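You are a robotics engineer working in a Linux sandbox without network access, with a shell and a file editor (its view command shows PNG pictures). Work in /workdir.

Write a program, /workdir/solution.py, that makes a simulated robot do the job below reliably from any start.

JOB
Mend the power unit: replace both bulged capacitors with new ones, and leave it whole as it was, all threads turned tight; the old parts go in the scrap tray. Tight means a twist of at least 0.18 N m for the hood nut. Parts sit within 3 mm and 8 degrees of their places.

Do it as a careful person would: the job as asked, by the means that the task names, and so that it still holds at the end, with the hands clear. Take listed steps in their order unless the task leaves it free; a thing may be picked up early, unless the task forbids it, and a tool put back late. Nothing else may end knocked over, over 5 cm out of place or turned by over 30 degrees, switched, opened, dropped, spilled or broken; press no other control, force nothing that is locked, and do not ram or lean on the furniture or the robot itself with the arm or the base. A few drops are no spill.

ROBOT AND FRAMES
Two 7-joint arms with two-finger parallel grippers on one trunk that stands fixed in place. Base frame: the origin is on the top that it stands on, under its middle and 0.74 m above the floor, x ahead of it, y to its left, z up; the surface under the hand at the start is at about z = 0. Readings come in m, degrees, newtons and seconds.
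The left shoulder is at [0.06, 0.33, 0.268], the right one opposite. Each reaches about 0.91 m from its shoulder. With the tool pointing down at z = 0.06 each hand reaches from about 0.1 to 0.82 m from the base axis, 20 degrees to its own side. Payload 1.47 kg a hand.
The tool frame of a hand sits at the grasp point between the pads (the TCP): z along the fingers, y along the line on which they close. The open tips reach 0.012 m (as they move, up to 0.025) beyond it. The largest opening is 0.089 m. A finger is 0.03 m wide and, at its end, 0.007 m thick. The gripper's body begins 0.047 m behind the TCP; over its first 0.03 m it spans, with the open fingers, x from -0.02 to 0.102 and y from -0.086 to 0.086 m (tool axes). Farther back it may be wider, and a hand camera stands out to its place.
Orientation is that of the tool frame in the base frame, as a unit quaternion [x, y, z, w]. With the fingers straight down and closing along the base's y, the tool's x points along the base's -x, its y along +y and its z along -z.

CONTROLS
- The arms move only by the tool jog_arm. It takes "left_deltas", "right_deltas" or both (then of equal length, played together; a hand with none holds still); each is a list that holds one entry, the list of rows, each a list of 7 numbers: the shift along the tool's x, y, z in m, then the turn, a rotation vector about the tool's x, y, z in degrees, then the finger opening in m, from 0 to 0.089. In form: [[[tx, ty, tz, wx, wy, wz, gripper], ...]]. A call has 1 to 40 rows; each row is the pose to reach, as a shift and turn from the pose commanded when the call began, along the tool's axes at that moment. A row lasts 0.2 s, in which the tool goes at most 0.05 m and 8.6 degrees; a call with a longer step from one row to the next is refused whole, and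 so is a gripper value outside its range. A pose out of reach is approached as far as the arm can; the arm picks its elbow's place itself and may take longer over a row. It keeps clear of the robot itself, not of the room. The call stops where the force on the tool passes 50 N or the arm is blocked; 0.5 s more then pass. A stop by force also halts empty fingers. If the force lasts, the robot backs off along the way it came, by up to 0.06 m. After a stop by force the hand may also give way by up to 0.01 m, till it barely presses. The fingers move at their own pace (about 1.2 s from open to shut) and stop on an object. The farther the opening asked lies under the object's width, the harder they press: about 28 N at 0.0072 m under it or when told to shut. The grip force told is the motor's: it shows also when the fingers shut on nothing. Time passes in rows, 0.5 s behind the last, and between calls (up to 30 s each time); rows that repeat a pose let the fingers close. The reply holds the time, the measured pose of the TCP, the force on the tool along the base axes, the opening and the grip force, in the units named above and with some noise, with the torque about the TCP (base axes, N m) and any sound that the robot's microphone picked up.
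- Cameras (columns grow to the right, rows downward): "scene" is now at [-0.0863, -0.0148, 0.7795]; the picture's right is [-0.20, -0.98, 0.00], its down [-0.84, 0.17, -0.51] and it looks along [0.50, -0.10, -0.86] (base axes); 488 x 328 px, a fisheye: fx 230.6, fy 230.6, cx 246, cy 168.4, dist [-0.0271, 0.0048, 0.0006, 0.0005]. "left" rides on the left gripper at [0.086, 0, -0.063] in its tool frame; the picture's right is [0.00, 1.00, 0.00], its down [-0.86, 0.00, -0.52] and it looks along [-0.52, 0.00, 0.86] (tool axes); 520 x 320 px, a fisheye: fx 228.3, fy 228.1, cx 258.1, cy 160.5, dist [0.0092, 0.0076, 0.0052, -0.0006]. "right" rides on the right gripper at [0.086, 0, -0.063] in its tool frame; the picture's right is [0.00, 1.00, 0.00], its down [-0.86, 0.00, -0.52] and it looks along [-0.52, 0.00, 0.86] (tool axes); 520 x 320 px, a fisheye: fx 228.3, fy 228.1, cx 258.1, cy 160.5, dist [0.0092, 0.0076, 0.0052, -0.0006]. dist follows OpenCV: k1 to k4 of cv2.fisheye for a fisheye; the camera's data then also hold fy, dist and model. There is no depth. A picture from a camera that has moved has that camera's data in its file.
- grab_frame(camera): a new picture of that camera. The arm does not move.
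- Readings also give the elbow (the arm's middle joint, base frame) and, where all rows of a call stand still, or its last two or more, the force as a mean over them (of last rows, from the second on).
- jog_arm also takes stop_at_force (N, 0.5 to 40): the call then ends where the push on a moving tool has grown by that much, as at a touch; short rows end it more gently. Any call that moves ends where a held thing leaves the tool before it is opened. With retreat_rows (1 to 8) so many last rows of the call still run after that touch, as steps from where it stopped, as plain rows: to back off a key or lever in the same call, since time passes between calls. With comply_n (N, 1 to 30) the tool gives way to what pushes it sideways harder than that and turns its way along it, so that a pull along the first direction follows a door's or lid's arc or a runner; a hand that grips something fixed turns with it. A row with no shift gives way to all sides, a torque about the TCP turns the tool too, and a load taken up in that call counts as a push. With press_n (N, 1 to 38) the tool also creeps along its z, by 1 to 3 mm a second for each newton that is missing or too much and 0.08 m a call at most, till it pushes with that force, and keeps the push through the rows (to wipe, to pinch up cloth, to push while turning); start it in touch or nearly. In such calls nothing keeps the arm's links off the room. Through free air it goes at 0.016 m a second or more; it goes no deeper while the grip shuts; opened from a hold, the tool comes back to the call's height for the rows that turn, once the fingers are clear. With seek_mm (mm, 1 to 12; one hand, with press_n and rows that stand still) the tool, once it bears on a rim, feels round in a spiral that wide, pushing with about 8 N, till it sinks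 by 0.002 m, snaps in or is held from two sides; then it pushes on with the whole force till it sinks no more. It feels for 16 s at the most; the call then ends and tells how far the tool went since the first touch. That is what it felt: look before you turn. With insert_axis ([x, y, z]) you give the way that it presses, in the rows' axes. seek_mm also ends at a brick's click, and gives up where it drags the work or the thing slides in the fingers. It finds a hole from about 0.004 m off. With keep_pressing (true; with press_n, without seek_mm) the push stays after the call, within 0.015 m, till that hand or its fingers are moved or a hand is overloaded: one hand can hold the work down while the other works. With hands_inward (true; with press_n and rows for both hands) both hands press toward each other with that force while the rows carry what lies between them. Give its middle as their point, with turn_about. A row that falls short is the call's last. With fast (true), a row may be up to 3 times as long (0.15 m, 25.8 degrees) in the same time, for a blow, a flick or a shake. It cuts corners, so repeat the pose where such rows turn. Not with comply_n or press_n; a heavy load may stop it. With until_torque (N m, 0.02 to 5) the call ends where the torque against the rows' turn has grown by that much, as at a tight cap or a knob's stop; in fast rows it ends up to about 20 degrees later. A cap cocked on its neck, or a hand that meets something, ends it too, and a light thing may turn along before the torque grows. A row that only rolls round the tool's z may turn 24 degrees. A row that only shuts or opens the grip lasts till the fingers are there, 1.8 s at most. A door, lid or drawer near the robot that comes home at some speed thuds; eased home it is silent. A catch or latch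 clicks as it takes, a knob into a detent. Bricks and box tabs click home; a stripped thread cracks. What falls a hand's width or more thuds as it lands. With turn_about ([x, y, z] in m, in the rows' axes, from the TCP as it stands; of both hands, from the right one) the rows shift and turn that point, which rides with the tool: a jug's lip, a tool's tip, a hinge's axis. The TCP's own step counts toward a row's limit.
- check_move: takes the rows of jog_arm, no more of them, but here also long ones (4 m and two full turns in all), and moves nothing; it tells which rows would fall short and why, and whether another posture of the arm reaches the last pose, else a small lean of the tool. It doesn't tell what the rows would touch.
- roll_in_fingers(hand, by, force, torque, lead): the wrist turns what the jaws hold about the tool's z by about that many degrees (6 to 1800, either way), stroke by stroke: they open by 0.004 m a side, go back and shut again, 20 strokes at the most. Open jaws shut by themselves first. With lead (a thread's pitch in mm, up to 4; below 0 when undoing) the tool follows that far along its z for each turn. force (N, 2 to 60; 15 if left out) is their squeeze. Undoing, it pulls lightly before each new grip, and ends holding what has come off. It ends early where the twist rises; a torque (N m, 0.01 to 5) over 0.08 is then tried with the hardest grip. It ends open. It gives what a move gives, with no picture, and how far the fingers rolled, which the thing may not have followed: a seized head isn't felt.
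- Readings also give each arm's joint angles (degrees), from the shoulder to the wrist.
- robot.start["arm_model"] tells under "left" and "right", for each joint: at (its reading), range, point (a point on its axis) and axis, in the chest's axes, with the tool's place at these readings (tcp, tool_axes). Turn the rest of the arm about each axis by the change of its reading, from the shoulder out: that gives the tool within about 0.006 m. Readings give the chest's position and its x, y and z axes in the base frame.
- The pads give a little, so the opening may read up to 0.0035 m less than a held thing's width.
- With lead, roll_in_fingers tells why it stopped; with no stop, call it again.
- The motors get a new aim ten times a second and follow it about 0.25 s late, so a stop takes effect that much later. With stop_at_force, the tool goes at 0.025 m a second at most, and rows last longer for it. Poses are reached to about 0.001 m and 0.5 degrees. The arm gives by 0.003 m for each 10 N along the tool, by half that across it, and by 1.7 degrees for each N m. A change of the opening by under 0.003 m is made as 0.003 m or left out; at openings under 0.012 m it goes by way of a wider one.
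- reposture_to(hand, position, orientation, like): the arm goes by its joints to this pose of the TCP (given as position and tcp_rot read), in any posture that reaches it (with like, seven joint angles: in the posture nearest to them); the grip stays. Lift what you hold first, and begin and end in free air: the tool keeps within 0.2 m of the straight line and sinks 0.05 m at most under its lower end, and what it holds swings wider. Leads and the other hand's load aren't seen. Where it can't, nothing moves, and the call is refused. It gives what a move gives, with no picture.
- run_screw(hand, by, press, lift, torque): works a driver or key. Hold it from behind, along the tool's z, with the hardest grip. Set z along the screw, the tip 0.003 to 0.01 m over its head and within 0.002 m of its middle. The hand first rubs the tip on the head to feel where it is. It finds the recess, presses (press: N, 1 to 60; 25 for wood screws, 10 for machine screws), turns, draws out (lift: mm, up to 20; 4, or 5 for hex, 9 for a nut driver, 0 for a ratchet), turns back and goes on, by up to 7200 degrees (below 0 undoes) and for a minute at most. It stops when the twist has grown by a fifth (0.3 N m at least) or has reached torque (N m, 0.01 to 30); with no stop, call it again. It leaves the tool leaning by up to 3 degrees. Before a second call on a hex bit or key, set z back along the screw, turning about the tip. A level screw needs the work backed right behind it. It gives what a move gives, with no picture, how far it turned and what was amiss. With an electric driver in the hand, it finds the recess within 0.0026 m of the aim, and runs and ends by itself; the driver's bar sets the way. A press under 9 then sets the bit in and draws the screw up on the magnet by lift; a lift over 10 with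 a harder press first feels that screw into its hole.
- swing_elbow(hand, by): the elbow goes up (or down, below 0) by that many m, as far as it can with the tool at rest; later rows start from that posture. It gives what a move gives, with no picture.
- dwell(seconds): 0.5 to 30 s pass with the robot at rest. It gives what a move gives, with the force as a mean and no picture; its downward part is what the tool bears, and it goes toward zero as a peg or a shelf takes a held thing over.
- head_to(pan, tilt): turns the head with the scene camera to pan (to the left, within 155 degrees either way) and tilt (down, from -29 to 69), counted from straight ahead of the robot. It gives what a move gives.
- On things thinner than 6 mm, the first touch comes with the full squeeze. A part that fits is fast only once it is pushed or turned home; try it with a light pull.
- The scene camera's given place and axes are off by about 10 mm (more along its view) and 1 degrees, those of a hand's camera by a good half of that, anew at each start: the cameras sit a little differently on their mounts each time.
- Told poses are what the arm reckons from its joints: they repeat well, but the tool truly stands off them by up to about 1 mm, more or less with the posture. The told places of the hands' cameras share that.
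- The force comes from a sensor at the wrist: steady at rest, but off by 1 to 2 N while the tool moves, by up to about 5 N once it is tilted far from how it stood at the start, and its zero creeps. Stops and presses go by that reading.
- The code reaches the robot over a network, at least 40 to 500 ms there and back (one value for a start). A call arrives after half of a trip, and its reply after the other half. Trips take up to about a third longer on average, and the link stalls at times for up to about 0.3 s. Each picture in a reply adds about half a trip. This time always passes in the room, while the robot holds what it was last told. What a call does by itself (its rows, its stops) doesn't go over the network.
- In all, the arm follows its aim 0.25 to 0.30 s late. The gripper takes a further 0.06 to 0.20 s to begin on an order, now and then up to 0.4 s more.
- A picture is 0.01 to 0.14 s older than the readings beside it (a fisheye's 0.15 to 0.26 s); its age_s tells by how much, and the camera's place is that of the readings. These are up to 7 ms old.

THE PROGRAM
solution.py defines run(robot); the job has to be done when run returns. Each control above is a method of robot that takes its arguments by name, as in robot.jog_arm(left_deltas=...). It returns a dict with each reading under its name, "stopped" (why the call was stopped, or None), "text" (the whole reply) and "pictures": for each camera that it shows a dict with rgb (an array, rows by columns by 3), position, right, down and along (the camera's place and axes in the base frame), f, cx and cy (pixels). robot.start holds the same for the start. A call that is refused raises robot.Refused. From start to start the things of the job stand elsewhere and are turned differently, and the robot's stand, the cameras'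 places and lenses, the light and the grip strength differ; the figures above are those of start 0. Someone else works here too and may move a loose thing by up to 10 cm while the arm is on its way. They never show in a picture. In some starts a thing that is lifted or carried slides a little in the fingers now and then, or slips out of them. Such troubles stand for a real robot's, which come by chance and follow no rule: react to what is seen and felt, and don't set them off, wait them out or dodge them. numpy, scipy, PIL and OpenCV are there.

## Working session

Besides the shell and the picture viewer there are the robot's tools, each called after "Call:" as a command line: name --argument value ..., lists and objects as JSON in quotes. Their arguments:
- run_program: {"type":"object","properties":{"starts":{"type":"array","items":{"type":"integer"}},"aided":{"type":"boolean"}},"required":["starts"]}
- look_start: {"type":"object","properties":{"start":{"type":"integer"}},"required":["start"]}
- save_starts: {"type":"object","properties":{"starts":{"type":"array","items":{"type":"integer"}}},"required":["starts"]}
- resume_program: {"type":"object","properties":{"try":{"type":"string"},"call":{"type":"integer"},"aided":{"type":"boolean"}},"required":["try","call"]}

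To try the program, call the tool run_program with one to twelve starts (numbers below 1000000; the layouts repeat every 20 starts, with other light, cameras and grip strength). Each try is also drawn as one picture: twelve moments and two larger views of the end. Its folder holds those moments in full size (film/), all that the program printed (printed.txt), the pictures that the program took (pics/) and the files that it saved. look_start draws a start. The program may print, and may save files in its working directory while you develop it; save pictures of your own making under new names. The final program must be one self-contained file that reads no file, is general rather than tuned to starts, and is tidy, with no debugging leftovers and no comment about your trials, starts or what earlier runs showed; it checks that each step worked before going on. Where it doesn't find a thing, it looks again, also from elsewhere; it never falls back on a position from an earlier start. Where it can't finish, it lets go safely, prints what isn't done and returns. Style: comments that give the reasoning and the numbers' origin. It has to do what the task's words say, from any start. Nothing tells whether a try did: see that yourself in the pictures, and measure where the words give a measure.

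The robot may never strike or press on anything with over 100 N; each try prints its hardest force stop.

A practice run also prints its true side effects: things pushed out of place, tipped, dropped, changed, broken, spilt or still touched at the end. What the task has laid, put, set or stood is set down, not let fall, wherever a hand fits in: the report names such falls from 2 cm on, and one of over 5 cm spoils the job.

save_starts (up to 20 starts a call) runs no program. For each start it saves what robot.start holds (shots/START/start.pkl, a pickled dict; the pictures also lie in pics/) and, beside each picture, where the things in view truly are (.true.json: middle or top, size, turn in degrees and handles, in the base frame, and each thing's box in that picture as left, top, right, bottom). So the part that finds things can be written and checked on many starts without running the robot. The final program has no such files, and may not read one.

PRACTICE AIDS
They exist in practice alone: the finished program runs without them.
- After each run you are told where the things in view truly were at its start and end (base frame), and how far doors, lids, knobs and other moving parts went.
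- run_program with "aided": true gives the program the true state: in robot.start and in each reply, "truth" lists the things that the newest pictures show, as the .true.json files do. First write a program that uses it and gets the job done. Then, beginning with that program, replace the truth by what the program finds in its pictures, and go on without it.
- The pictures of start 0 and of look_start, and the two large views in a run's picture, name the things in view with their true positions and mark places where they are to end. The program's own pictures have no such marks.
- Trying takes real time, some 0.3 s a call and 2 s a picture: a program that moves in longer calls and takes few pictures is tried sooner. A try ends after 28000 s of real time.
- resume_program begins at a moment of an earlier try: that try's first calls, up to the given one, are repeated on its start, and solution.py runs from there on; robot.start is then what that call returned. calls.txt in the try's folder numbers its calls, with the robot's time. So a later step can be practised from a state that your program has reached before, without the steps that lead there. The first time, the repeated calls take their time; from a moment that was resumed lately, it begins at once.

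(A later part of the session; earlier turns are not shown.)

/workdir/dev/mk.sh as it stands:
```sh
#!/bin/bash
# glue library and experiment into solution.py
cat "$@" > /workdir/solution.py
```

```bash
cd /workdir; ls; wc -l src/*.py; cat mk.sh; cat dev/g9.py; cat src/hooks.py
```

```text
dev
mk.sh
pics
runs
shots
solution.py
src
src_bak1
src_bak2
src_bak3
src_bak4
src_bak5
start0
view
     1 src/d_all.py
    23 src/d_drop.py
    20 src/d_fault.py
     1 src/d_open.py
     9 src/d_spare.py
    28 src/d_t.py
    19 src/d_x.py
    79 src/hooks.py
    98 src/s1_base.py
   455 src/s2_vision.py
   181 src/s3_arm.py
   218 src/s4_hand.py
  1073 src/s5_job.py
    13 src/s6_run.py
  2218 total
#!/bin/bash
# usage: mk.sh driver.py [run step]
cd /workdir/src
cat s1_base.py s2_vision.py s3_arm.py s4_hand.py s5_job.py hooks.py "$1" > ../solution.py
if [ -n "$2" ]; then
  L=$(grep "^{'step': $3," ../runs/$2/states.txt | tail -1); echo "STATE = $L" >> ../solution.py; echo "$L" | cut -c1-30
fi
python3 -c "import ast;ast.parse(open('/workdir/solution.py').read())"
exec(open('/workdir/dev/vis1.py').read())
import os
def job_for(run,v,k=9):
    st=[eval(l) for l in open(f'/workdir/runs/{run}/states.txt') if l.startswith("{'step': 10,") or l.startswith("{'step': 9,")][-1]['job']
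    j=fakejob(v,False); P=lambda x: x and Pose(x[1],np.array(x[2])); j.tray=P(st['tray']); j.load=None; j.note=lambda *a:None
    j.loose={k:P(x) for k,x in st['loose'].items()}; j.holder=P(st['holder']) or j.site@Pose([-0.08,-0.225,HOLDER_Z]); return j
for run in sys.argv[1:]:
    V=runviews(run)
    for n,l in notes(run,'* cap '):
        x=[float(a) for a in re.findall(r'-?\d+\.?\d*(?:e-\d+)?',l)]; q,p=x[0],np.array(x[1:4])/1000
        vs=[V[m] for m in sorted(V) if m<=n][-2:]
        tru=[np.array(t['centre']) for t in vs[-1].truth if 'capacitor' in t['name'] and 'centre' in t and apart(t['centre'],p)<0.02]
        if not tru: continue
        j=job_for(run,vs[-1]); t=time.time(); m=j.cap_in(vs,p,0.02)
        mid=m.pose([0,0,-0.0032]); e=(mid-tru[0])*1000
        if np.linalg.norm(e)>2.2 or abs(m.quality-q)>0.06: print(run[-3:],n,q,p*1000,'->',round(m.quality,2),m.pose.R[:,2],'err',e,'z',tru[0][2],round(time.time()-t,1),flush=True)
# ---------------------------------------------------------------------------- DEV HOOKS
import sys, pickle, base64, zlib, traceback, time
np.set_printoptions(suppress=True, linewidth=250, precision=2)
def _f(x):
    if isinstance(x, (float, np.floating)): return f'{x:.4g}' if abs(x) < 0.1 else f'{x:.2f}'
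    if isinstance(x, dict): return '{' + ', '.join(f'{k}: {_f(v)}' for k, v in x.items()) + '}'
    if isinstance(x, (list, tuple)): return '(' + ', '.join(_f(v) for v in x) + ')'
    return str(x)
class Spy:
    def __init__(s, robot, n0=0):
        s._r, s.start, s.Refused, s.n, s.t, s.truth, s.seen = robot, robot.start, robot.Refused, n0, 0, None, {}
    def __getattr__(s, name):
        def call(**kw):
            r = getattr(s._r, name)(**kw); s.n += 1
            s.t = r.get('time_s', s.t)
            assert s.t < CAP_T, 'time cap'
            if r.get('truth'): s.truth = r['truth']
            side = 'right' if 'right_deltas' in kw else 'left'
            opt = {k: v for k, v in kw.items() if not k.endswith('deltas')}
            extra = [l for l in r['text'].split('\n') if not l.startswith(('left_', 'right_', 'time_s', 'chest', 'head pan', 'stopped', 'taken', 'truth'))]
            if name == 'check_move': print(f'  [{s.n}] check', r['text'][:150].replace('\n', ' '))
            elif name == 'grab_frame': print(f'  [{s.n}] t={s.t} pic')
            else:
                R = Rotation.from_quat(r[side + '_tcp_rot']).as_matrix()
                rows = len(kw[side + '_deltas'][0]) if side + '_deltas' in kw else ''
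                print(f"  [{s.n}] t={s.t} {side[0]}{rows} {opt or ''} p={np.round(np.array(r[side+'_position'])*1000,1)} yaw={heading(R[:,1])-90:.1f} lean={np.degrees(np.arctan2(R[2,0],-R[2,2])):.1f} F={r[side+'_contact_force']} Tz={r[side+'_wrist_torque'][2]} w={r[side+'_gripper_width']} q={np.round(r[side+'_joint angles']).astype(int)} {'STOP ' + str(r['stopped'])[:90] if r['stopped'] else ''}", *[e[:160] for e in extra])
            sys.stdout.flush()
            return r
        return call
Job.note = lambda self, *w: print('*', *[_f(x) for x in w])
_look, _views = Job.look, []
def _spied_look(self):
    v = _look(self)
    _views.append(dict(n=self.robot.n, tool=(v.tool.p, v.tool.R), mount=(self.mount.p, self.mount.R), truth=self.robot.truth,
                       unit=self.unit and (self.unit.p, self.unit.R), w=self.arm.width))
    pickle.dump(_views, open('views.pkl', 'wb'))
    return v
Job.look = _spied_look
def _pack(x):
    if isinstance(x, Pose): return ('@P', x.p.tolist(), x.R.tolist())
    if isinstance(x, Stance): return ('@S', x.p.tolist(), float(x.yaw), float(x.lean))
    if isinstance(x, np.ndarray): return ('@A', x.tolist())
    if isinstance(x, np.generic): return x.item()
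    if isinstance(x, dict): return {k: _pack(v) for k, v in x.items()}
    if isinstance(x, list): return [_pack(v) for v in x]
    return x
def _unpack(x):
    if isinstance(x, tuple) and x and x[0] == '@P': return Pose(x[1], np.array(x[2]))
    if isinstance(x, tuple) and x and x[0] == '@S': return Stance(np.array(x[1]), x[2], x[3])
    if isinstance(x, tuple) and x and x[0] == '@A': return np.array(x[1])
    if isinstance(x, dict): return {k: _unpack(v) for k, v in x.items()}
    if isinstance(x, list): return [_unpack(v) for v in x]
    return x
def checkpoint(job, k):
    st = dict(step=k, n=job.robot.n, job=_pack({a: b for a, b in job.__dict__.items() if a not in ('robot', 'arm')}),
              arm=_pack({a: getattr(job.arm, a) for a in ('aim', 'opening', 'holding')}))
    open('states.txt', 'a').write(repr(st) + '\n')
def restore(robot, st):
    job = Job.__new__(Job); job.robot = robot; job.arm = Arm(robot, 'left')
    job.__dict__.update(_unpack(st['job'])); job.arm.__dict__.update(_unpack(st['arm']))
    return job
STATE, TRIES, CAP_T = None, 3, 1400
def dev_run(robot, body):
    out = sys.stdout; sys.stdout = open('log.txt', 'w'); msg = 'END ok'
    print('*', __import__('os').getcwd())
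    spy = Spy(robot, STATE['n'] if STATE else 0)
    try:
        body(restore(spy, STATE) if STATE else Job(spy))
    except Exception as e:
        traceback.print_exc(file=sys.stdout); msg = f'END {type(e).__name__} {e}'[:200]
    print(msg, spy.t); sys.stdout.close(); sys.stdout = out
    print(msg, spy.t, [l.strip()[:70] for l in open('log.txt') if l[0] not in ' *=ETD<\n'][:6])
START = int(__import__('os').getcwd().split('start')[-1]) if 'start' in __import__('os').getcwd() else -1
def do_steps(job, which=range(99)):
    for k, (name, step, *args) in enumerate(job.steps()):
        if k not in which or STATE and k < STATE['step']: continue
        print('==', k, name, job.robot.t); checkpoint(job, k)
        job.attempt(step, *args, tries=TRIES)
    checkpoint(job, 99)
```

```bash
cd /workdir; cat src/s1_base.py src/s2_vision.py
```

```text
"""Mend the power unit: swap its two bulged capacitors for the spares and close it again.

The left hand does the work and its camera does the seeing.  Lengths are in m, angles in
degrees, forces in N.  Sizes of parts were measured in rectified pictures and by touch.
"""
from collections import namedtuple
from functools import lru_cache

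import cv2
import numpy as np
from scipy.optimize import least_squares, minimize
from scipy.spatial.transform import Rotation

# ---------------------------------------------------------------------------- the parts

MAT_Z = 0.008                    # top of the job board; the table round it is at 0
BASE_Z = 0.025                   # rim of the unit's base
BOARD_Z = 0.026                  # circuit board, on which the capacitors and the hood stand
BAR_Z = 0.075                    # top of the clamp bar in its place
HOOD_Z = 0.077                   # top of the hood in its place
STUD_Z = 0.092                   # tips of the two studs
HOLDER_Z = 0.024                 # top of the wooden holder for spares
TRAY_Z, TRAY_FLOOR_Z = 0.032, 0.012
LEAFLET_X = 0.14                 # the leaflet's foot is this far behind the unit's middle
STUDS = (0.098, -0.098)          # along the unit from its middle, like the sockets
SOCKETS = (-0.066, -0.022, 0.022, 0.066)
HOLES = (-0.035, 0.035)          # along the holder from its middle
CAP_R, CAP_H, PIN_H = 0.0125, 0.040, 0.007
STRIPE = 27.5                    # the pale polarity stripe spans this angle to either side
NUT_R, NUT_H, PITCH = 0.013, 0.013, 0.001
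DISC_H = 0.010                   # of a nut's knurled disc; the rest of its height is a collar below
BAR_H, HOOD_H = 0.008, 0.051
REACH_OF_TIPS = 0.025            # of the fingers beyond the grasp point, at the openings used here


def finger_thickness(up):
    """Of a finger with its links, that far up from its tip."""
    return np.interp(up, [0, 0.015, 0.035, 0.045, 0.06], [0.007, 0.010, 0.012, 0.025, 0.040])


# ---------------------------------------------------------------------------- geometry

def turn(axis, degrees):
    return Rotation.from_euler(axis, degrees, degrees=True).as_matrix()


def wrap(degrees, period=360):
    return (degrees + period / 2) % period - period / 2


def heading(vector):
    return np.degrees(np.arctan2(vector[1], vector[0]))


def apart(a, b):
    """Distance on the level."""
    return np.hypot(a[0] - b[0], a[1] - b[1])


def at_height(point, z):
    return np.array([point[0], point[1], z])


class Pose:
    """A place and an orientation; calling it takes local points to the outer frame."""

    def __init__(self, p=(0, 0, 0), R=np.eye(3)):
        self.p, self.R = np.array(p, float), R

    def __call__(self, points):
        return self.p + np.asarray(points, float) @ self.R.T

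    def __matmul__(self, other):
        return Pose(self(other.p), self.R @ other.R)

    def local(self, points):
        return (np.asarray(points, float) - self.p) @ self.R

    def inverse(self):
        return Pose(-self.p @ self.R, self.R.T)

    def nudged(self, step):
        """Shifted by step[:3] in the outer frame, turned by step[3:] about its own axes."""
        return Pose(self.p + step[:3], self.R @ Rotation.from_rotvec(step[3:], degrees=True).as_matrix())

    @property
    def yaw(self):
        return heading(self.R[:, 0])


def level(point, z, yaw):
    return Pose(at_height(point, z), turn('z', yaw))


def turned_to(pose, yaw):
    """Turned about its own z, which is taken to be near upright."""
    return pose @ Pose(R=turn('z', yaw - pose.yaw))

# ---------------------------------------------------------------------------- shapes
# A shape lists the edges that an eye at a given place sees of a part, as short pieces in the
# part's own frame.  Seen from the eye, each piece has the higher "tone" on its left; the tone
# is a mix of red, green and blue that sets the part off from what lies round it.

Shape = namedtuple('Shape', 'edges tone size')
PALE, WARM, RED = (0.3, 0.4, 0.3), (0.7, 0.6, -1.0), (1.2, -1.2, 0.0)


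def chop(corners, step, closed=True):
    """The line through the corners, cut into pieces no longer than step."""
    corners = np.asarray(corners, float)
    starts, ends = (corners, np.roll(corners, -1, 0)) if closed else (corners[:-1], corners[1:])
    counts = np.maximum(np.ceil(np.linalg.norm(ends - starts, axis=1) / step), 1).astype(int)
    side = np.repeat(np.arange(len(starts)), counts)
    index = np.arange(len(side)) - np.repeat(np.cumsum(counts) - counts, counts)
    shares = (index[:, None] + [0, 1]) / counts[side, None]
    return starts[side, None] + shares[..., None] * (ends - starts)[side, None]


def circle(radius, z, y=0.0, count=24):
    angles = np.arange(count) * 2 * np.pi / count
    return np.column_stack([radius * np.cos(angles), y + radius * np.sin(angles), np.full(count, z)])


def rectangle(half_x, half_y, z, x=0.0, y=0.0):
    return np.array([[x + half_x, y + half_y, z], [x - half_x, y + half_y, z],
                     [x - half_x, y - half_y, z], [x + half_x, y - half_y, z]])


def lattice(half_x, half_y):
    x, y = np.meshgrid(np.arange(-half_x, half_x, 0.002), np.arange(-half_y, half_y, 0.002))
    return np.dstack([x, y, 0 * x])


def silhouette(top, depth, eye, step):
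    """Outline, as the eye sees it, of the convex prism that reaches depth below the face top."""
    corners = np.vstack([top, top - [0, 0, depth]])
    ahead = corners.mean(0) - eye
    across = np.cross(ahead, np.eye(3)[np.argmin(np.abs(ahead))])
    seen = (corners - eye) @ np.column_stack([across, np.cross(across, ahead), ahead])
    flat = (seen[:, :2] / seen[:, 2:] * 1000).astype(np.float32)
    return chop(corners[cv2.convexHull(flat, returnPoints=False).ravel()], step)


def sunk(pieces):
    """The same edges with the lower tone inside: a hole, a slot or a dark body."""
    return pieces[:, ::-1]


# Four groups of eight vent slots; the origin is the middle of the hood's top.
VENTS = np.vstack([sunk(chop(rectangle(0.0212, 0.0012, 0, x, y + 0.00636 * (k - 3.5)), 0.011))
                   for x in (-0.0288, 0.0288) for y in (-0.0617, 0.0617) for k in range(8)])


def hood_edges(eye):
    return np.vstack([VENTS, chop(rectangle(0.063, 0.114, 0), 0.012)])


def base_edges(eye):
    """The open unit: the rim of its base, and the board but for the side of the heat sink."""
    return np.vstack([chop(rectangle(0.0688, 0.1217, 0), 0.005), chop(rectangle(0.058, 0.108, 0), 0.005, closed=False)])


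def bar_edges(eye):
    outline = silhouette(rectangle(0.008, 0.107, 0), BAR_H, eye, 0.004)
    ends = outline[np.ptp(outline[:, :, 1], axis=1) < 0.001]
    parts = [outline, ends, ends]                                       # only they tell its place lengthwise
    for y in STUDS:
        # One sees through a hole between the near half of its top rim and the far half of
        # its lower rim, but only when looking down steeply.
        towards = eye - [0, y, 0]
        if np.hypot(*towards[:2]) < 0.6 * towards[2]:
            for z, side in ((0, 1), (-BAR_H, -1)):
                rim = chop(circle(0.004, z, y, 16), 0.004)
                parts.append(sunk(rim[side * (rim.mean(1) - [0, y, z]) @ towards > 0]))
    return np.vstack(parts)


def nut_edges(eye):
    """The origin is the middle of its top.  The collar shows only from the side."""
    disc = silhouette(circle(0.0136, 0), DISC_H, eye, 0.004)            # over the knurl
    if eye[2] > 0.4 * np.linalg.norm(eye):
        return np.vstack([disc, sunk(chop(circle(0.003, 0, count=8), 0.004))])
    collar = silhouette(circle(0.007, -DISC_H), NUT_H - DISC_H, eye, 0.004)
    return np.vstack([disc, collar[collar[:, :, 2].mean(1) < -DISC_H - 0.001]])


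def hole_edges(eye):
    return sunk(chop(circle(0.00825, 0, count=16), 0.004))


def holder_edges(eye):
    body = silhouette(rectangle(0.018, 0.053, 0), HOLDER_Z - MAT_Z, eye, 0.004)
    return np.vstack([body] + [hole_edges(eye) + [0, y, 0] for y in HOLES])


def tray_edges(eye):
    rim = np.vstack([circle(0.010, 0, count=12) + corner for corner in rectangle(0.038, 0.055, 0)])
    return silhouette(rim, TRAY_Z - MAT_Z, eye, 0.006)


def cap_marks(eye):
    """The pale stripe (towards x) and the bare top (towards z); the origin is the body's middle."""
    angles = np.radians(np.linspace(-STRIPE, STRIPE, 5))
    arc = np.column_stack([CAP_R * np.cos(angles), CAP_R * np.sin(angles), np.full(5, 0.0012 - CAP_H / 2)])
    stripe = chop(np.vstack([arc, arc[::-1] * [1, 1, -1]]), 0.004)
    middles = stripe.mean(1)
    sight = (eye - middles) / np.linalg.norm(eye - middles, axis=1, keepdims=True)
    parts = [stripe[(middles * sight)[:, :2].sum(1) > 0.2 * CAP_R]]
    if eye[2] - CAP_H / 2 > 0.35 * np.linalg.norm(eye):
        parts.append(chop(circle(0.01065, CAP_H / 2), 0.004))
    return np.vstack(parts)


def cap_edges(eye):
    body = sunk(silhouette(circle(0.0123, CAP_H / 2), CAP_H, eye, 0.004))
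    middles = body.mean(1)
    on_stripe = np.abs(heading(middles.T)) < STRIPE + 10
    return np.vstack([body[~on_stripe], cap_marks(eye)])


HOOD = Shape(hood_edges, PALE, 0.135)
BASE = Shape(base_edges, WARM, 0.145)
BAR = Shape(bar_edges, RED, 0.128)
NUT = Shape(nut_edges, WARM, 0.028)
HOLDER = Shape(holder_edges, WARM, 0.088)       # with what may stand in it
HOLE = Shape(hole_edges, WARM, 0.012)
TRAY = Shape(tray_edges, WARM, 0.100)
CAP = Shape(cap_edges, PALE, 0.040)
HELD_CAP = Shape(cap_marks, PALE, 0.040)       # the dark fingers hide the body's outline


def lying(towards, roll=0):
    """A capacitor on its side, its top pointing to the given heading; stripe up at roll 0."""
    return turn('z', towards + 180) @ turn('y', -90) @ turn('z', roll)


# ---------------------------------------------------------------------------- seeing

Match = namedtuple('Match', 'pose quality evidence')
FAINT = 0.04                     # tone step per pixel, over brightness, that is half an edge


def best_of(matches):
    return max(matches, key=lambda match: match.evidence)


def preferring(likely, other):
    """The match that is likely beforehand, unless the other fits clearly better."""
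    return other if other.quality > likely.quality + 0.1 else likely


def sample(image, pixels):
    """Values of the image between its pixels; it is drawn out past its border, which so is no edge."""
    flat = np.asarray(pixels, np.float32).reshape(-1, pixels.shape[-2], 2)
    values = cv2.remap(image, flat, None, cv2.INTER_CUBIC, borderMode=cv2.BORDER_REPLICATE)
    return values.reshape(pixels.shape[:-1] + image.shape[2:])


def slopes(rgb, tone):
    """Gradient of a tone, relative to the brightness there so that shade does not matter."""
    smooth = cv2.GaussianBlur(rgb, (0, 0), 0.7)
    plane = smooth @ np.float32(tone)
    light = cv2.GaussianBlur(rgb.max(2), (0, 0), 3) + 12
    return np.dstack([cv2.Sobel(plane, cv2.CV_32F, 1, 0), cv2.Sobel(plane, cv2.CV_32F, 0, 1)]) / (8 * light[..., None])


def saturate(gradient):
    """Keeps an edge's direction and caps its strength, so that no one edge outvotes the rest."""
    return gradient / np.sqrt((gradient ** 2).sum(-1, keepdims=True) + FAINT ** 2)


class View:
    """One picture of the hand's fisheye camera, with the tool's pose when it was taken."""

    def __init__(self, picture, tool, mount, opening):
        self.lens, self.rgb = picture, picture['rgb'].astype(np.float32)
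        self.tool, self.eye, self.opening = tool, tool @ mount, opening
        self.gradients = {}

    def pixels(self, points):
        ray = self.eye.local(points)
        radius = np.hypot(ray[..., 0], ray[..., 1]) + 1e-12
        angle = np.arctan2(radius, ray[..., 2])
        scale = angle * np.polyval([*self.lens['dist'][::-1], 1], angle ** 2) / radius
        return ray[..., :2] * scale[..., None] * [self.lens['f'], self.lens['fy']] + [self.lens['cx'], self.lens['cy']]

    def shows(self, points):
        """Which points are in the picture and not behind a finger."""
        pixels = self.pixels(points)
        seen = np.all((pixels > 4) & (pixels < np.subtract(self.rgb.shape[1::-1], 5)), -1)
        eye = self.tool.local(self.eye.p)
        sight = self.tool.local(points) - eye
        for x in (0.015, 0.005, -0.005, -0.015):                        # slices through the fingers
            share = (x - eye[0]) / np.minimum(sight[..., 0], -1e-9)
            beside = np.abs(eye[1] + share * sight[..., 1]) - self.opening / 2
            up = REACH_OF_TIPS - eye[2] - share * sight[..., 2]
            seen &= (share > 1) | (up < -0.002) | (beside < -0.001) | (beside > finger_thickness(up) + 0.002)
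        return seen

    def colours(self, points):
        return sample(self.rgb, self.pixels(points))

    def gradient(self, tone):
        if tone not in self.gradients:
            self.gradients[tone] = slopes(self.rgb, tone)
        return self.gradients[tone]

    def plan(self, centre, half, step):
        """The level plane through centre as seen from above: x to the right, y upward."""
        offsets = np.arange(-half, half + 1) * step
        x, y = np.meshgrid(offsets, -offsets)
        return self.colours(centre + np.dstack([x, y, 0 * x]))


def left_normals(ends):
    """Normals, as long as the pieces, of pieces given in picture coordinates (rows downward)."""
    run = ends[:, 1] - ends[:, 0]
    return np.column_stack([run[:, 1], -run[:, 0]])


def search(view, shape, centre, reach, turns):
    """Slides the shape's edges over the level plane through centre, in each of the turns.

    Returns the placements within reach of centre that beat their neighbours, best first."""
    height = view.eye.p[2] - centre[2]
    step = np.linalg.norm(view.eye.p - centre) / view.lens['f']         # about one pixel
    half, slide = int(shape.size / step), int(reach / step) + 1
    field = saturate(slopes(view.plan(centre, half + slide, step), shape.tone))
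    field = cv2.GaussianBlur(field, (0, 0), 0.8)
    scores, lengths = [], []
    for R in turns:
        pose = Pose(centre, R)
        rays = pose(shape.edges(pose.local(view.eye.p))) - view.eye.p
        ends = (view.eye.p + rays * height / -rays[..., 2:] - centre)[..., :2] * [1, -1] / step
        normals = left_normals(ends)
        cells = np.clip(np.rint(ends.mean(1)).astype(int) + half, 0, 2 * half)
        kernel = np.zeros((2 * half + 1, 2 * half + 1, 2), np.float32)
        np.add.at(kernel, (cells[:, 1], cells[:, 0]), normals)
        lengths.append(np.linalg.norm(normals, axis=1).sum() + 1e-9)
        # Turns show different amounts of edge: prefer the one that explains the most of them.
        scores.append(cv2.matchTemplate(field, kernel, cv2.TM_CCORR) - np.float32(0.25 * lengths[-1]))
    best, which = np.max(scores, 0), np.argmax(scores, 0)
    rows, columns = np.nonzero(best == cv2.dilate(best, np.ones((int(0.02 / step) | 1,) * 2)))
    peaks = sorted(zip(best[rows, columns], rows, columns), reverse=True)[:4]
    return [Match(Pose(centre + np.array([column - slide, slide - row, 0]) * step, turns[which[row, column]]),
                  score / lengths[which[row, column]] + 0.25, score) for score, row, column in peaks]


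def trace(view, shape, pose, reach):
    """For each piece of edge in view, finds the steepest step of tone within reach (pixels).

    Returns the pieces' middles (own frame), normals and lengths (pixels), where along the
    normal the step lies, and how well the picture agrees with the edge as it is placed now."""
    pieces = shape.edges(pose.local(view.eye.p))
    pieces = pieces[view.shows(pose(pieces.mean(1)))]
    if not len(pieces):
        return None
    middles = pieces.mean(1)
    normals = left_normals(view.pixels(pose(pieces)))
    lengths = np.linalg.norm(normals, axis=1) + 1e-9
    normals /= lengths[:, None]
    offsets = np.arange(-reach, reach + 0.01, 0.125)
    spots = view.pixels(pose(middles))[:, None] + offsets[:, None] * normals[:, None]
    gradient = sample(view.gradient(shape.tone), spots)
    steepness = np.einsum('ijk,ik->ij', gradient, normals)
    peak = steepness.argmax(1)
    rows = np.arange(len(peak))
    agreement = np.einsum('ijk,ik->ij', saturate(gradient), normals)
    found = np.clip(agreement[rows, peak], 0, 1) * (peak > 0) * (peak < len(offsets) - 1)
    goals = (spots[rows, peak] * normals).sum(1)
    return middles, normals, lengths, goals, found, agreement[:, len(offsets) // 2]


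def fit(views, shape, guess, shift=0.01, rise=0.0, tilt=0.0, spin=20.0):
    """Moves the guess until the shape's edges lie on those of the pictures.

    shift, rise, tilt and spin (about the part's own z) say how far the guess may be off."""
    slack = np.maximum([shift, shift, rise, tilt, tilt, spin], 1e-7)
    step = np.zeros(6)
    for reach in (3.0, 2.0, 1.5, 1.5):
        traces = [(view, trace(view, shape, guess.nudged(step * slack), reach)) for view in views]
        traces = [(view, found) for view, found in traces if found]

        def misfit(step):
            pose = guess.nudged(step * slack)
            return np.concatenate([step] + [((view.pixels(pose(middles)) * normals).sum(1) - goals) * found
                                            * np.sqrt(np.minimum(lengths, 6) / 2)
                                            for view, (middles, normals, lengths, goals, found, _) in traces])

        step = least_squares(misfit, step, loss='soft_l1', f_scale=0.5, max_nfev=6).x
    pose = guess.nudged(step * slack)
    traces = [found for found in (trace(view, shape, pose, 0.125) for view in views) if found]
    lengths = np.concatenate([[0]] + [found[2] for found in traces])
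    agreement = np.concatenate([[0]] + [found[5] for found in traces])
    whole = sum(np.linalg.norm(left_normals(view.pixels(pose(shape.edges(pose.local(view.eye.p))))), axis=1).sum()
                for view in views)
    # Edges outside the picture count half against the match, so that a sliver cannot pass.
    quality = lengths @ agreement / max((lengths.sum() + whole) / 2, 1)
    return Match(pose, quality, lengths @ (agreement - 0.4))


def refine(view, shape, guess):
    """Fits a shape that is expected within 12 mm and 8 degrees of the guess, at its height."""
    turns = [guess.R @ turn('z', angle) for angle in range(-8, 9, 2)]
    return fit([view], shape, search(view, shape, guess.p, 0.012, turns)[0].pose)


def triangulate(views, shape, guess):
    """Fits a shape to several views, its height being unsure along the first one's line of sight."""
    sight = (guess.p - views[0].eye.p) / (guess.p[2] - views[0].eye.p[2])
    return best_of(fit(views, shape, Pose(guess.p + rise * sight, guess.R), rise=0.004) for rise in np.linspace(-0.008, 0.008, 5))


def scan(view, shape, centre, span, turns):
    """Rough placements within span of centre, best first.

    A part with some height looks different from place to place, so the area goes by tiles."""
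    count = int(np.ceil(span / (1.2 * shape.size)))
    offsets = (np.arange(count) * 2 + 1 - count) * span / count
    tiles = [centre + [x, y, 0] for x in offsets for y in offsets]
    return sorted((match for tile in tiles if view.shows(tile + rectangle(*[span / count / 2] * 2, 0)).any()
                   for match in search(view, shape, tile, span / count, turns)), key=lambda match: -match.evidence)


def pins_show(views, cap, end):
    """How clearly thin bright lines stand out beyond one end (-1 or 1) of a lying capacitor.

    Blue is used because the pins are bright in it and the wood and the tray are not."""
    clearest = 0.0
    for view in views:
        if end * cap.local(view.eye.p)[2] < -0.045:                     # the body hides that end
            continue
        side = np.cross(cap.R[:, 2], view.eye.p - cap.p)
        side /= np.linalg.norm(side)
        beyond = end * (CAP_H / 2 + np.linspace(0.002, 0.006, 5))
        points = cap.p + beyond[:, None, None] * cap.R[:, 2] + np.linspace(-0.009, 0.009, 37)[:, None] * side
        profile = view.colours(points)[..., 2].mean(0, keepdims=True)
        lines = cv2.morphologyEx(profile, cv2.MORPH_TOPHAT, np.ones((1, 9)))
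        clearest = max(clearest, lines.max() / (profile.mean() + 12))
    return clearest


def collar_shows(view, nut):
    """How sharply, in a slanting view, a collar breaks the smooth face that a flat nut turns up."""
    face = nut(np.vstack([circle(radius, 0) for radius in (0.006, 0.007, 0.008, 0.009)]))
    steep = np.linalg.norm(sample(view.gradient(WARM), view.pixels(face)), axis=-1)
    return np.percentile(steep, 85) / FAINT


def brown_share(views, points, normals):
    """Of those points of a surface that face an eye."""
    brown = []
    for view in views:
        sight = view.eye.p - points
        facing = (sight * normals).sum(1) > 0.4 * np.linalg.norm(sight, axis=1)
        red, _, blue = view.colours(points).T
        brown.extend((red > 1.8 * blue + 8)[facing & view.shows(points)])
    return np.mean(brown) if brown else 0.0


def stained(views, cap):
    """Share of a capacitor's top that is brown from leaking: 0.6 if it is bulged, else none."""
    top = np.vstack([circle(radius, CAP_H / 2) for radius in (0.003, 0.005, 0.007, 0.0085)])
    return brown_share(views, cap(top), cap.R[:, 2])


def streaked(views, cap):
    """The like for all of it, whichever end is its top: 0.12 to 0.36 if bulged, else under 0.03."""
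    side = np.vstack([circle(CAP_R, z) for z in np.linspace(-0.018, 0.018, 13)])
    ends = np.vstack([circle(radius, end * CAP_H / 2) for radius in (0.004, 0.008) for end in (-1, 1)])
    normals = np.vstack([side * [1, 1, 0] / CAP_R, np.sign(ends * [0, 0, 1])])
    return brown_share(views, cap(np.vstack([side, ends])), normals @ cap.R.T)


def stripe_heading(views, cap):
    """Which way a standing capacitor's stripe faces; if no view shows it, away from them all."""
    ring = circle(CAP_R, 0, count=120)
    skin = cap.p + ring + np.linspace(-0.012, 0.012, 5)[:, None, None] * cap.R[:, 2]
    votes = np.zeros(len(ring))
    for view in views:
        sight = view.eye.p - skin
        facing = view.shows(skin) & ((sight * ring).sum(-1) > 0.15 * CAP_R * np.linalg.norm(sight, axis=-1))
        if facing.any():
            # The stripe is over twice as bright as the body, which is most of what is seen.
            bright = view.colours(skin).min(-1)
            votes += (facing * np.clip(bright / (np.percentile(bright[facing], 25) + 5) - 1.5, -0.5, 0.5)).sum(0)
    angles = heading(ring.T)
    gaps = np.abs(wrap(angles[:, None] - angles))
    return angles[np.argmax(((gaps < STRIPE) + 0.02 * (1 - gaps / 180)) @ votes)]


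def covered(view, place, half_x, half_y):
    """Share of a rectangle on the tray's floor where something hides its yellow."""
    red, green, blue = view.colours(place(lattice(half_x, half_y))).T
    return np.mean(np.minimum(red, 1.25 * green) < 2 * blue + 8)


def plain(view, place, half_x, half_y):
    """Whether the picture shows a level rectangle whole and without a sharp edge in it."""
    points = place(lattice(half_x, half_y))
    if not view.shows(points).all():
        return False
    steep = [np.linalg.norm(sample(view.gradient(tone), view.pixels(points)), axis=-1) for tone in (PALE, WARM)]
    return np.count_nonzero(np.maximum(*steep) > 1.5 * FAINT) < 5


def camera_pose(picture):
    u, _, vt = np.linalg.svd(np.column_stack([picture['right'], picture['down'], picture['along']]))
    return Pose(picture['position'], u @ vt)


def told_seat(tools, cameras):
    """Where the told camera sits on the told tool, and the offset between the two kinds of reading.

    The offset, about 1 mm, stays put in the base frame; so turning the hand tells the two apart."""
    terms = np.vstack([np.hstack([tool.R, np.eye(3, 2)]) for tool in tools])
    x = np.linalg.lstsq(terms, np.concatenate([camera.p - tool.p for tool, camera in zip(tools, cameras)]), rcond=None)[0]
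    R = Rotation.from_matrix([tool.R.T @ camera.R for tool, camera in zip(tools, cameras)]).mean().as_matrix()
    return Pose(x[:3], R), Pose([*x[3:], 0])


def calibrate(views, mount, hood):
    """The camera's true seat on the hand and the hood's pose, from several views of the hood.

    The told seat is off by some millimetres, more than a pin's or a stud's play.  The hood's
    vents make a sharp pattern, and only the true seat lets all views agree on where it is."""
    marks = rectangle(0.05, 0.085, 0)
    for doubt in (0.02, 0.01, 0.0):                                     # of the camera's height
        views = [View(view.lens, view.tool, mount, view.opening) for view in views]
        seen = []
        for view in views:
            rough = [search(view, HOOD, hood.p + [0, 0, rise], 0.025, [hood.R @ turn('z', a) for a in (-2, 0, 2)])[0]
                     for rise in np.arange(-doubt, doubt + 0.001, 0.01)]
            match = best_of(fit([view], HOOD, guess.pose, rise=0.02, tilt=3) for guess in rough)
            if match.quality > 0.4:
                seen.append((view, view.pixels(match.pose(marks))))
        if len(seen) < 4:
            return mount, hood, np.inf

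        def solution(x):
            return mount.nudged(x[:6] * np.repeat([0.001, 1], 3)), hood.nudged([x[6] / 1000, x[7] / 1000, 0, 0, 0, x[8]])

        def misfit(x):
            seat, place = solution(x)
            for view, _ in seen:
                view.eye = view.tool @ seat
            return np.concatenate([(view.pixels(place(marks)) - pixels).ravel() for view, pixels in seen])

        result = least_squares(misfit, np.zeros(9), loss='soft_l1', f_scale=0.5)
        mount, hood = solution(result.x)
    return mount, hood, np.sqrt(np.mean(result.fun ** 2))
```

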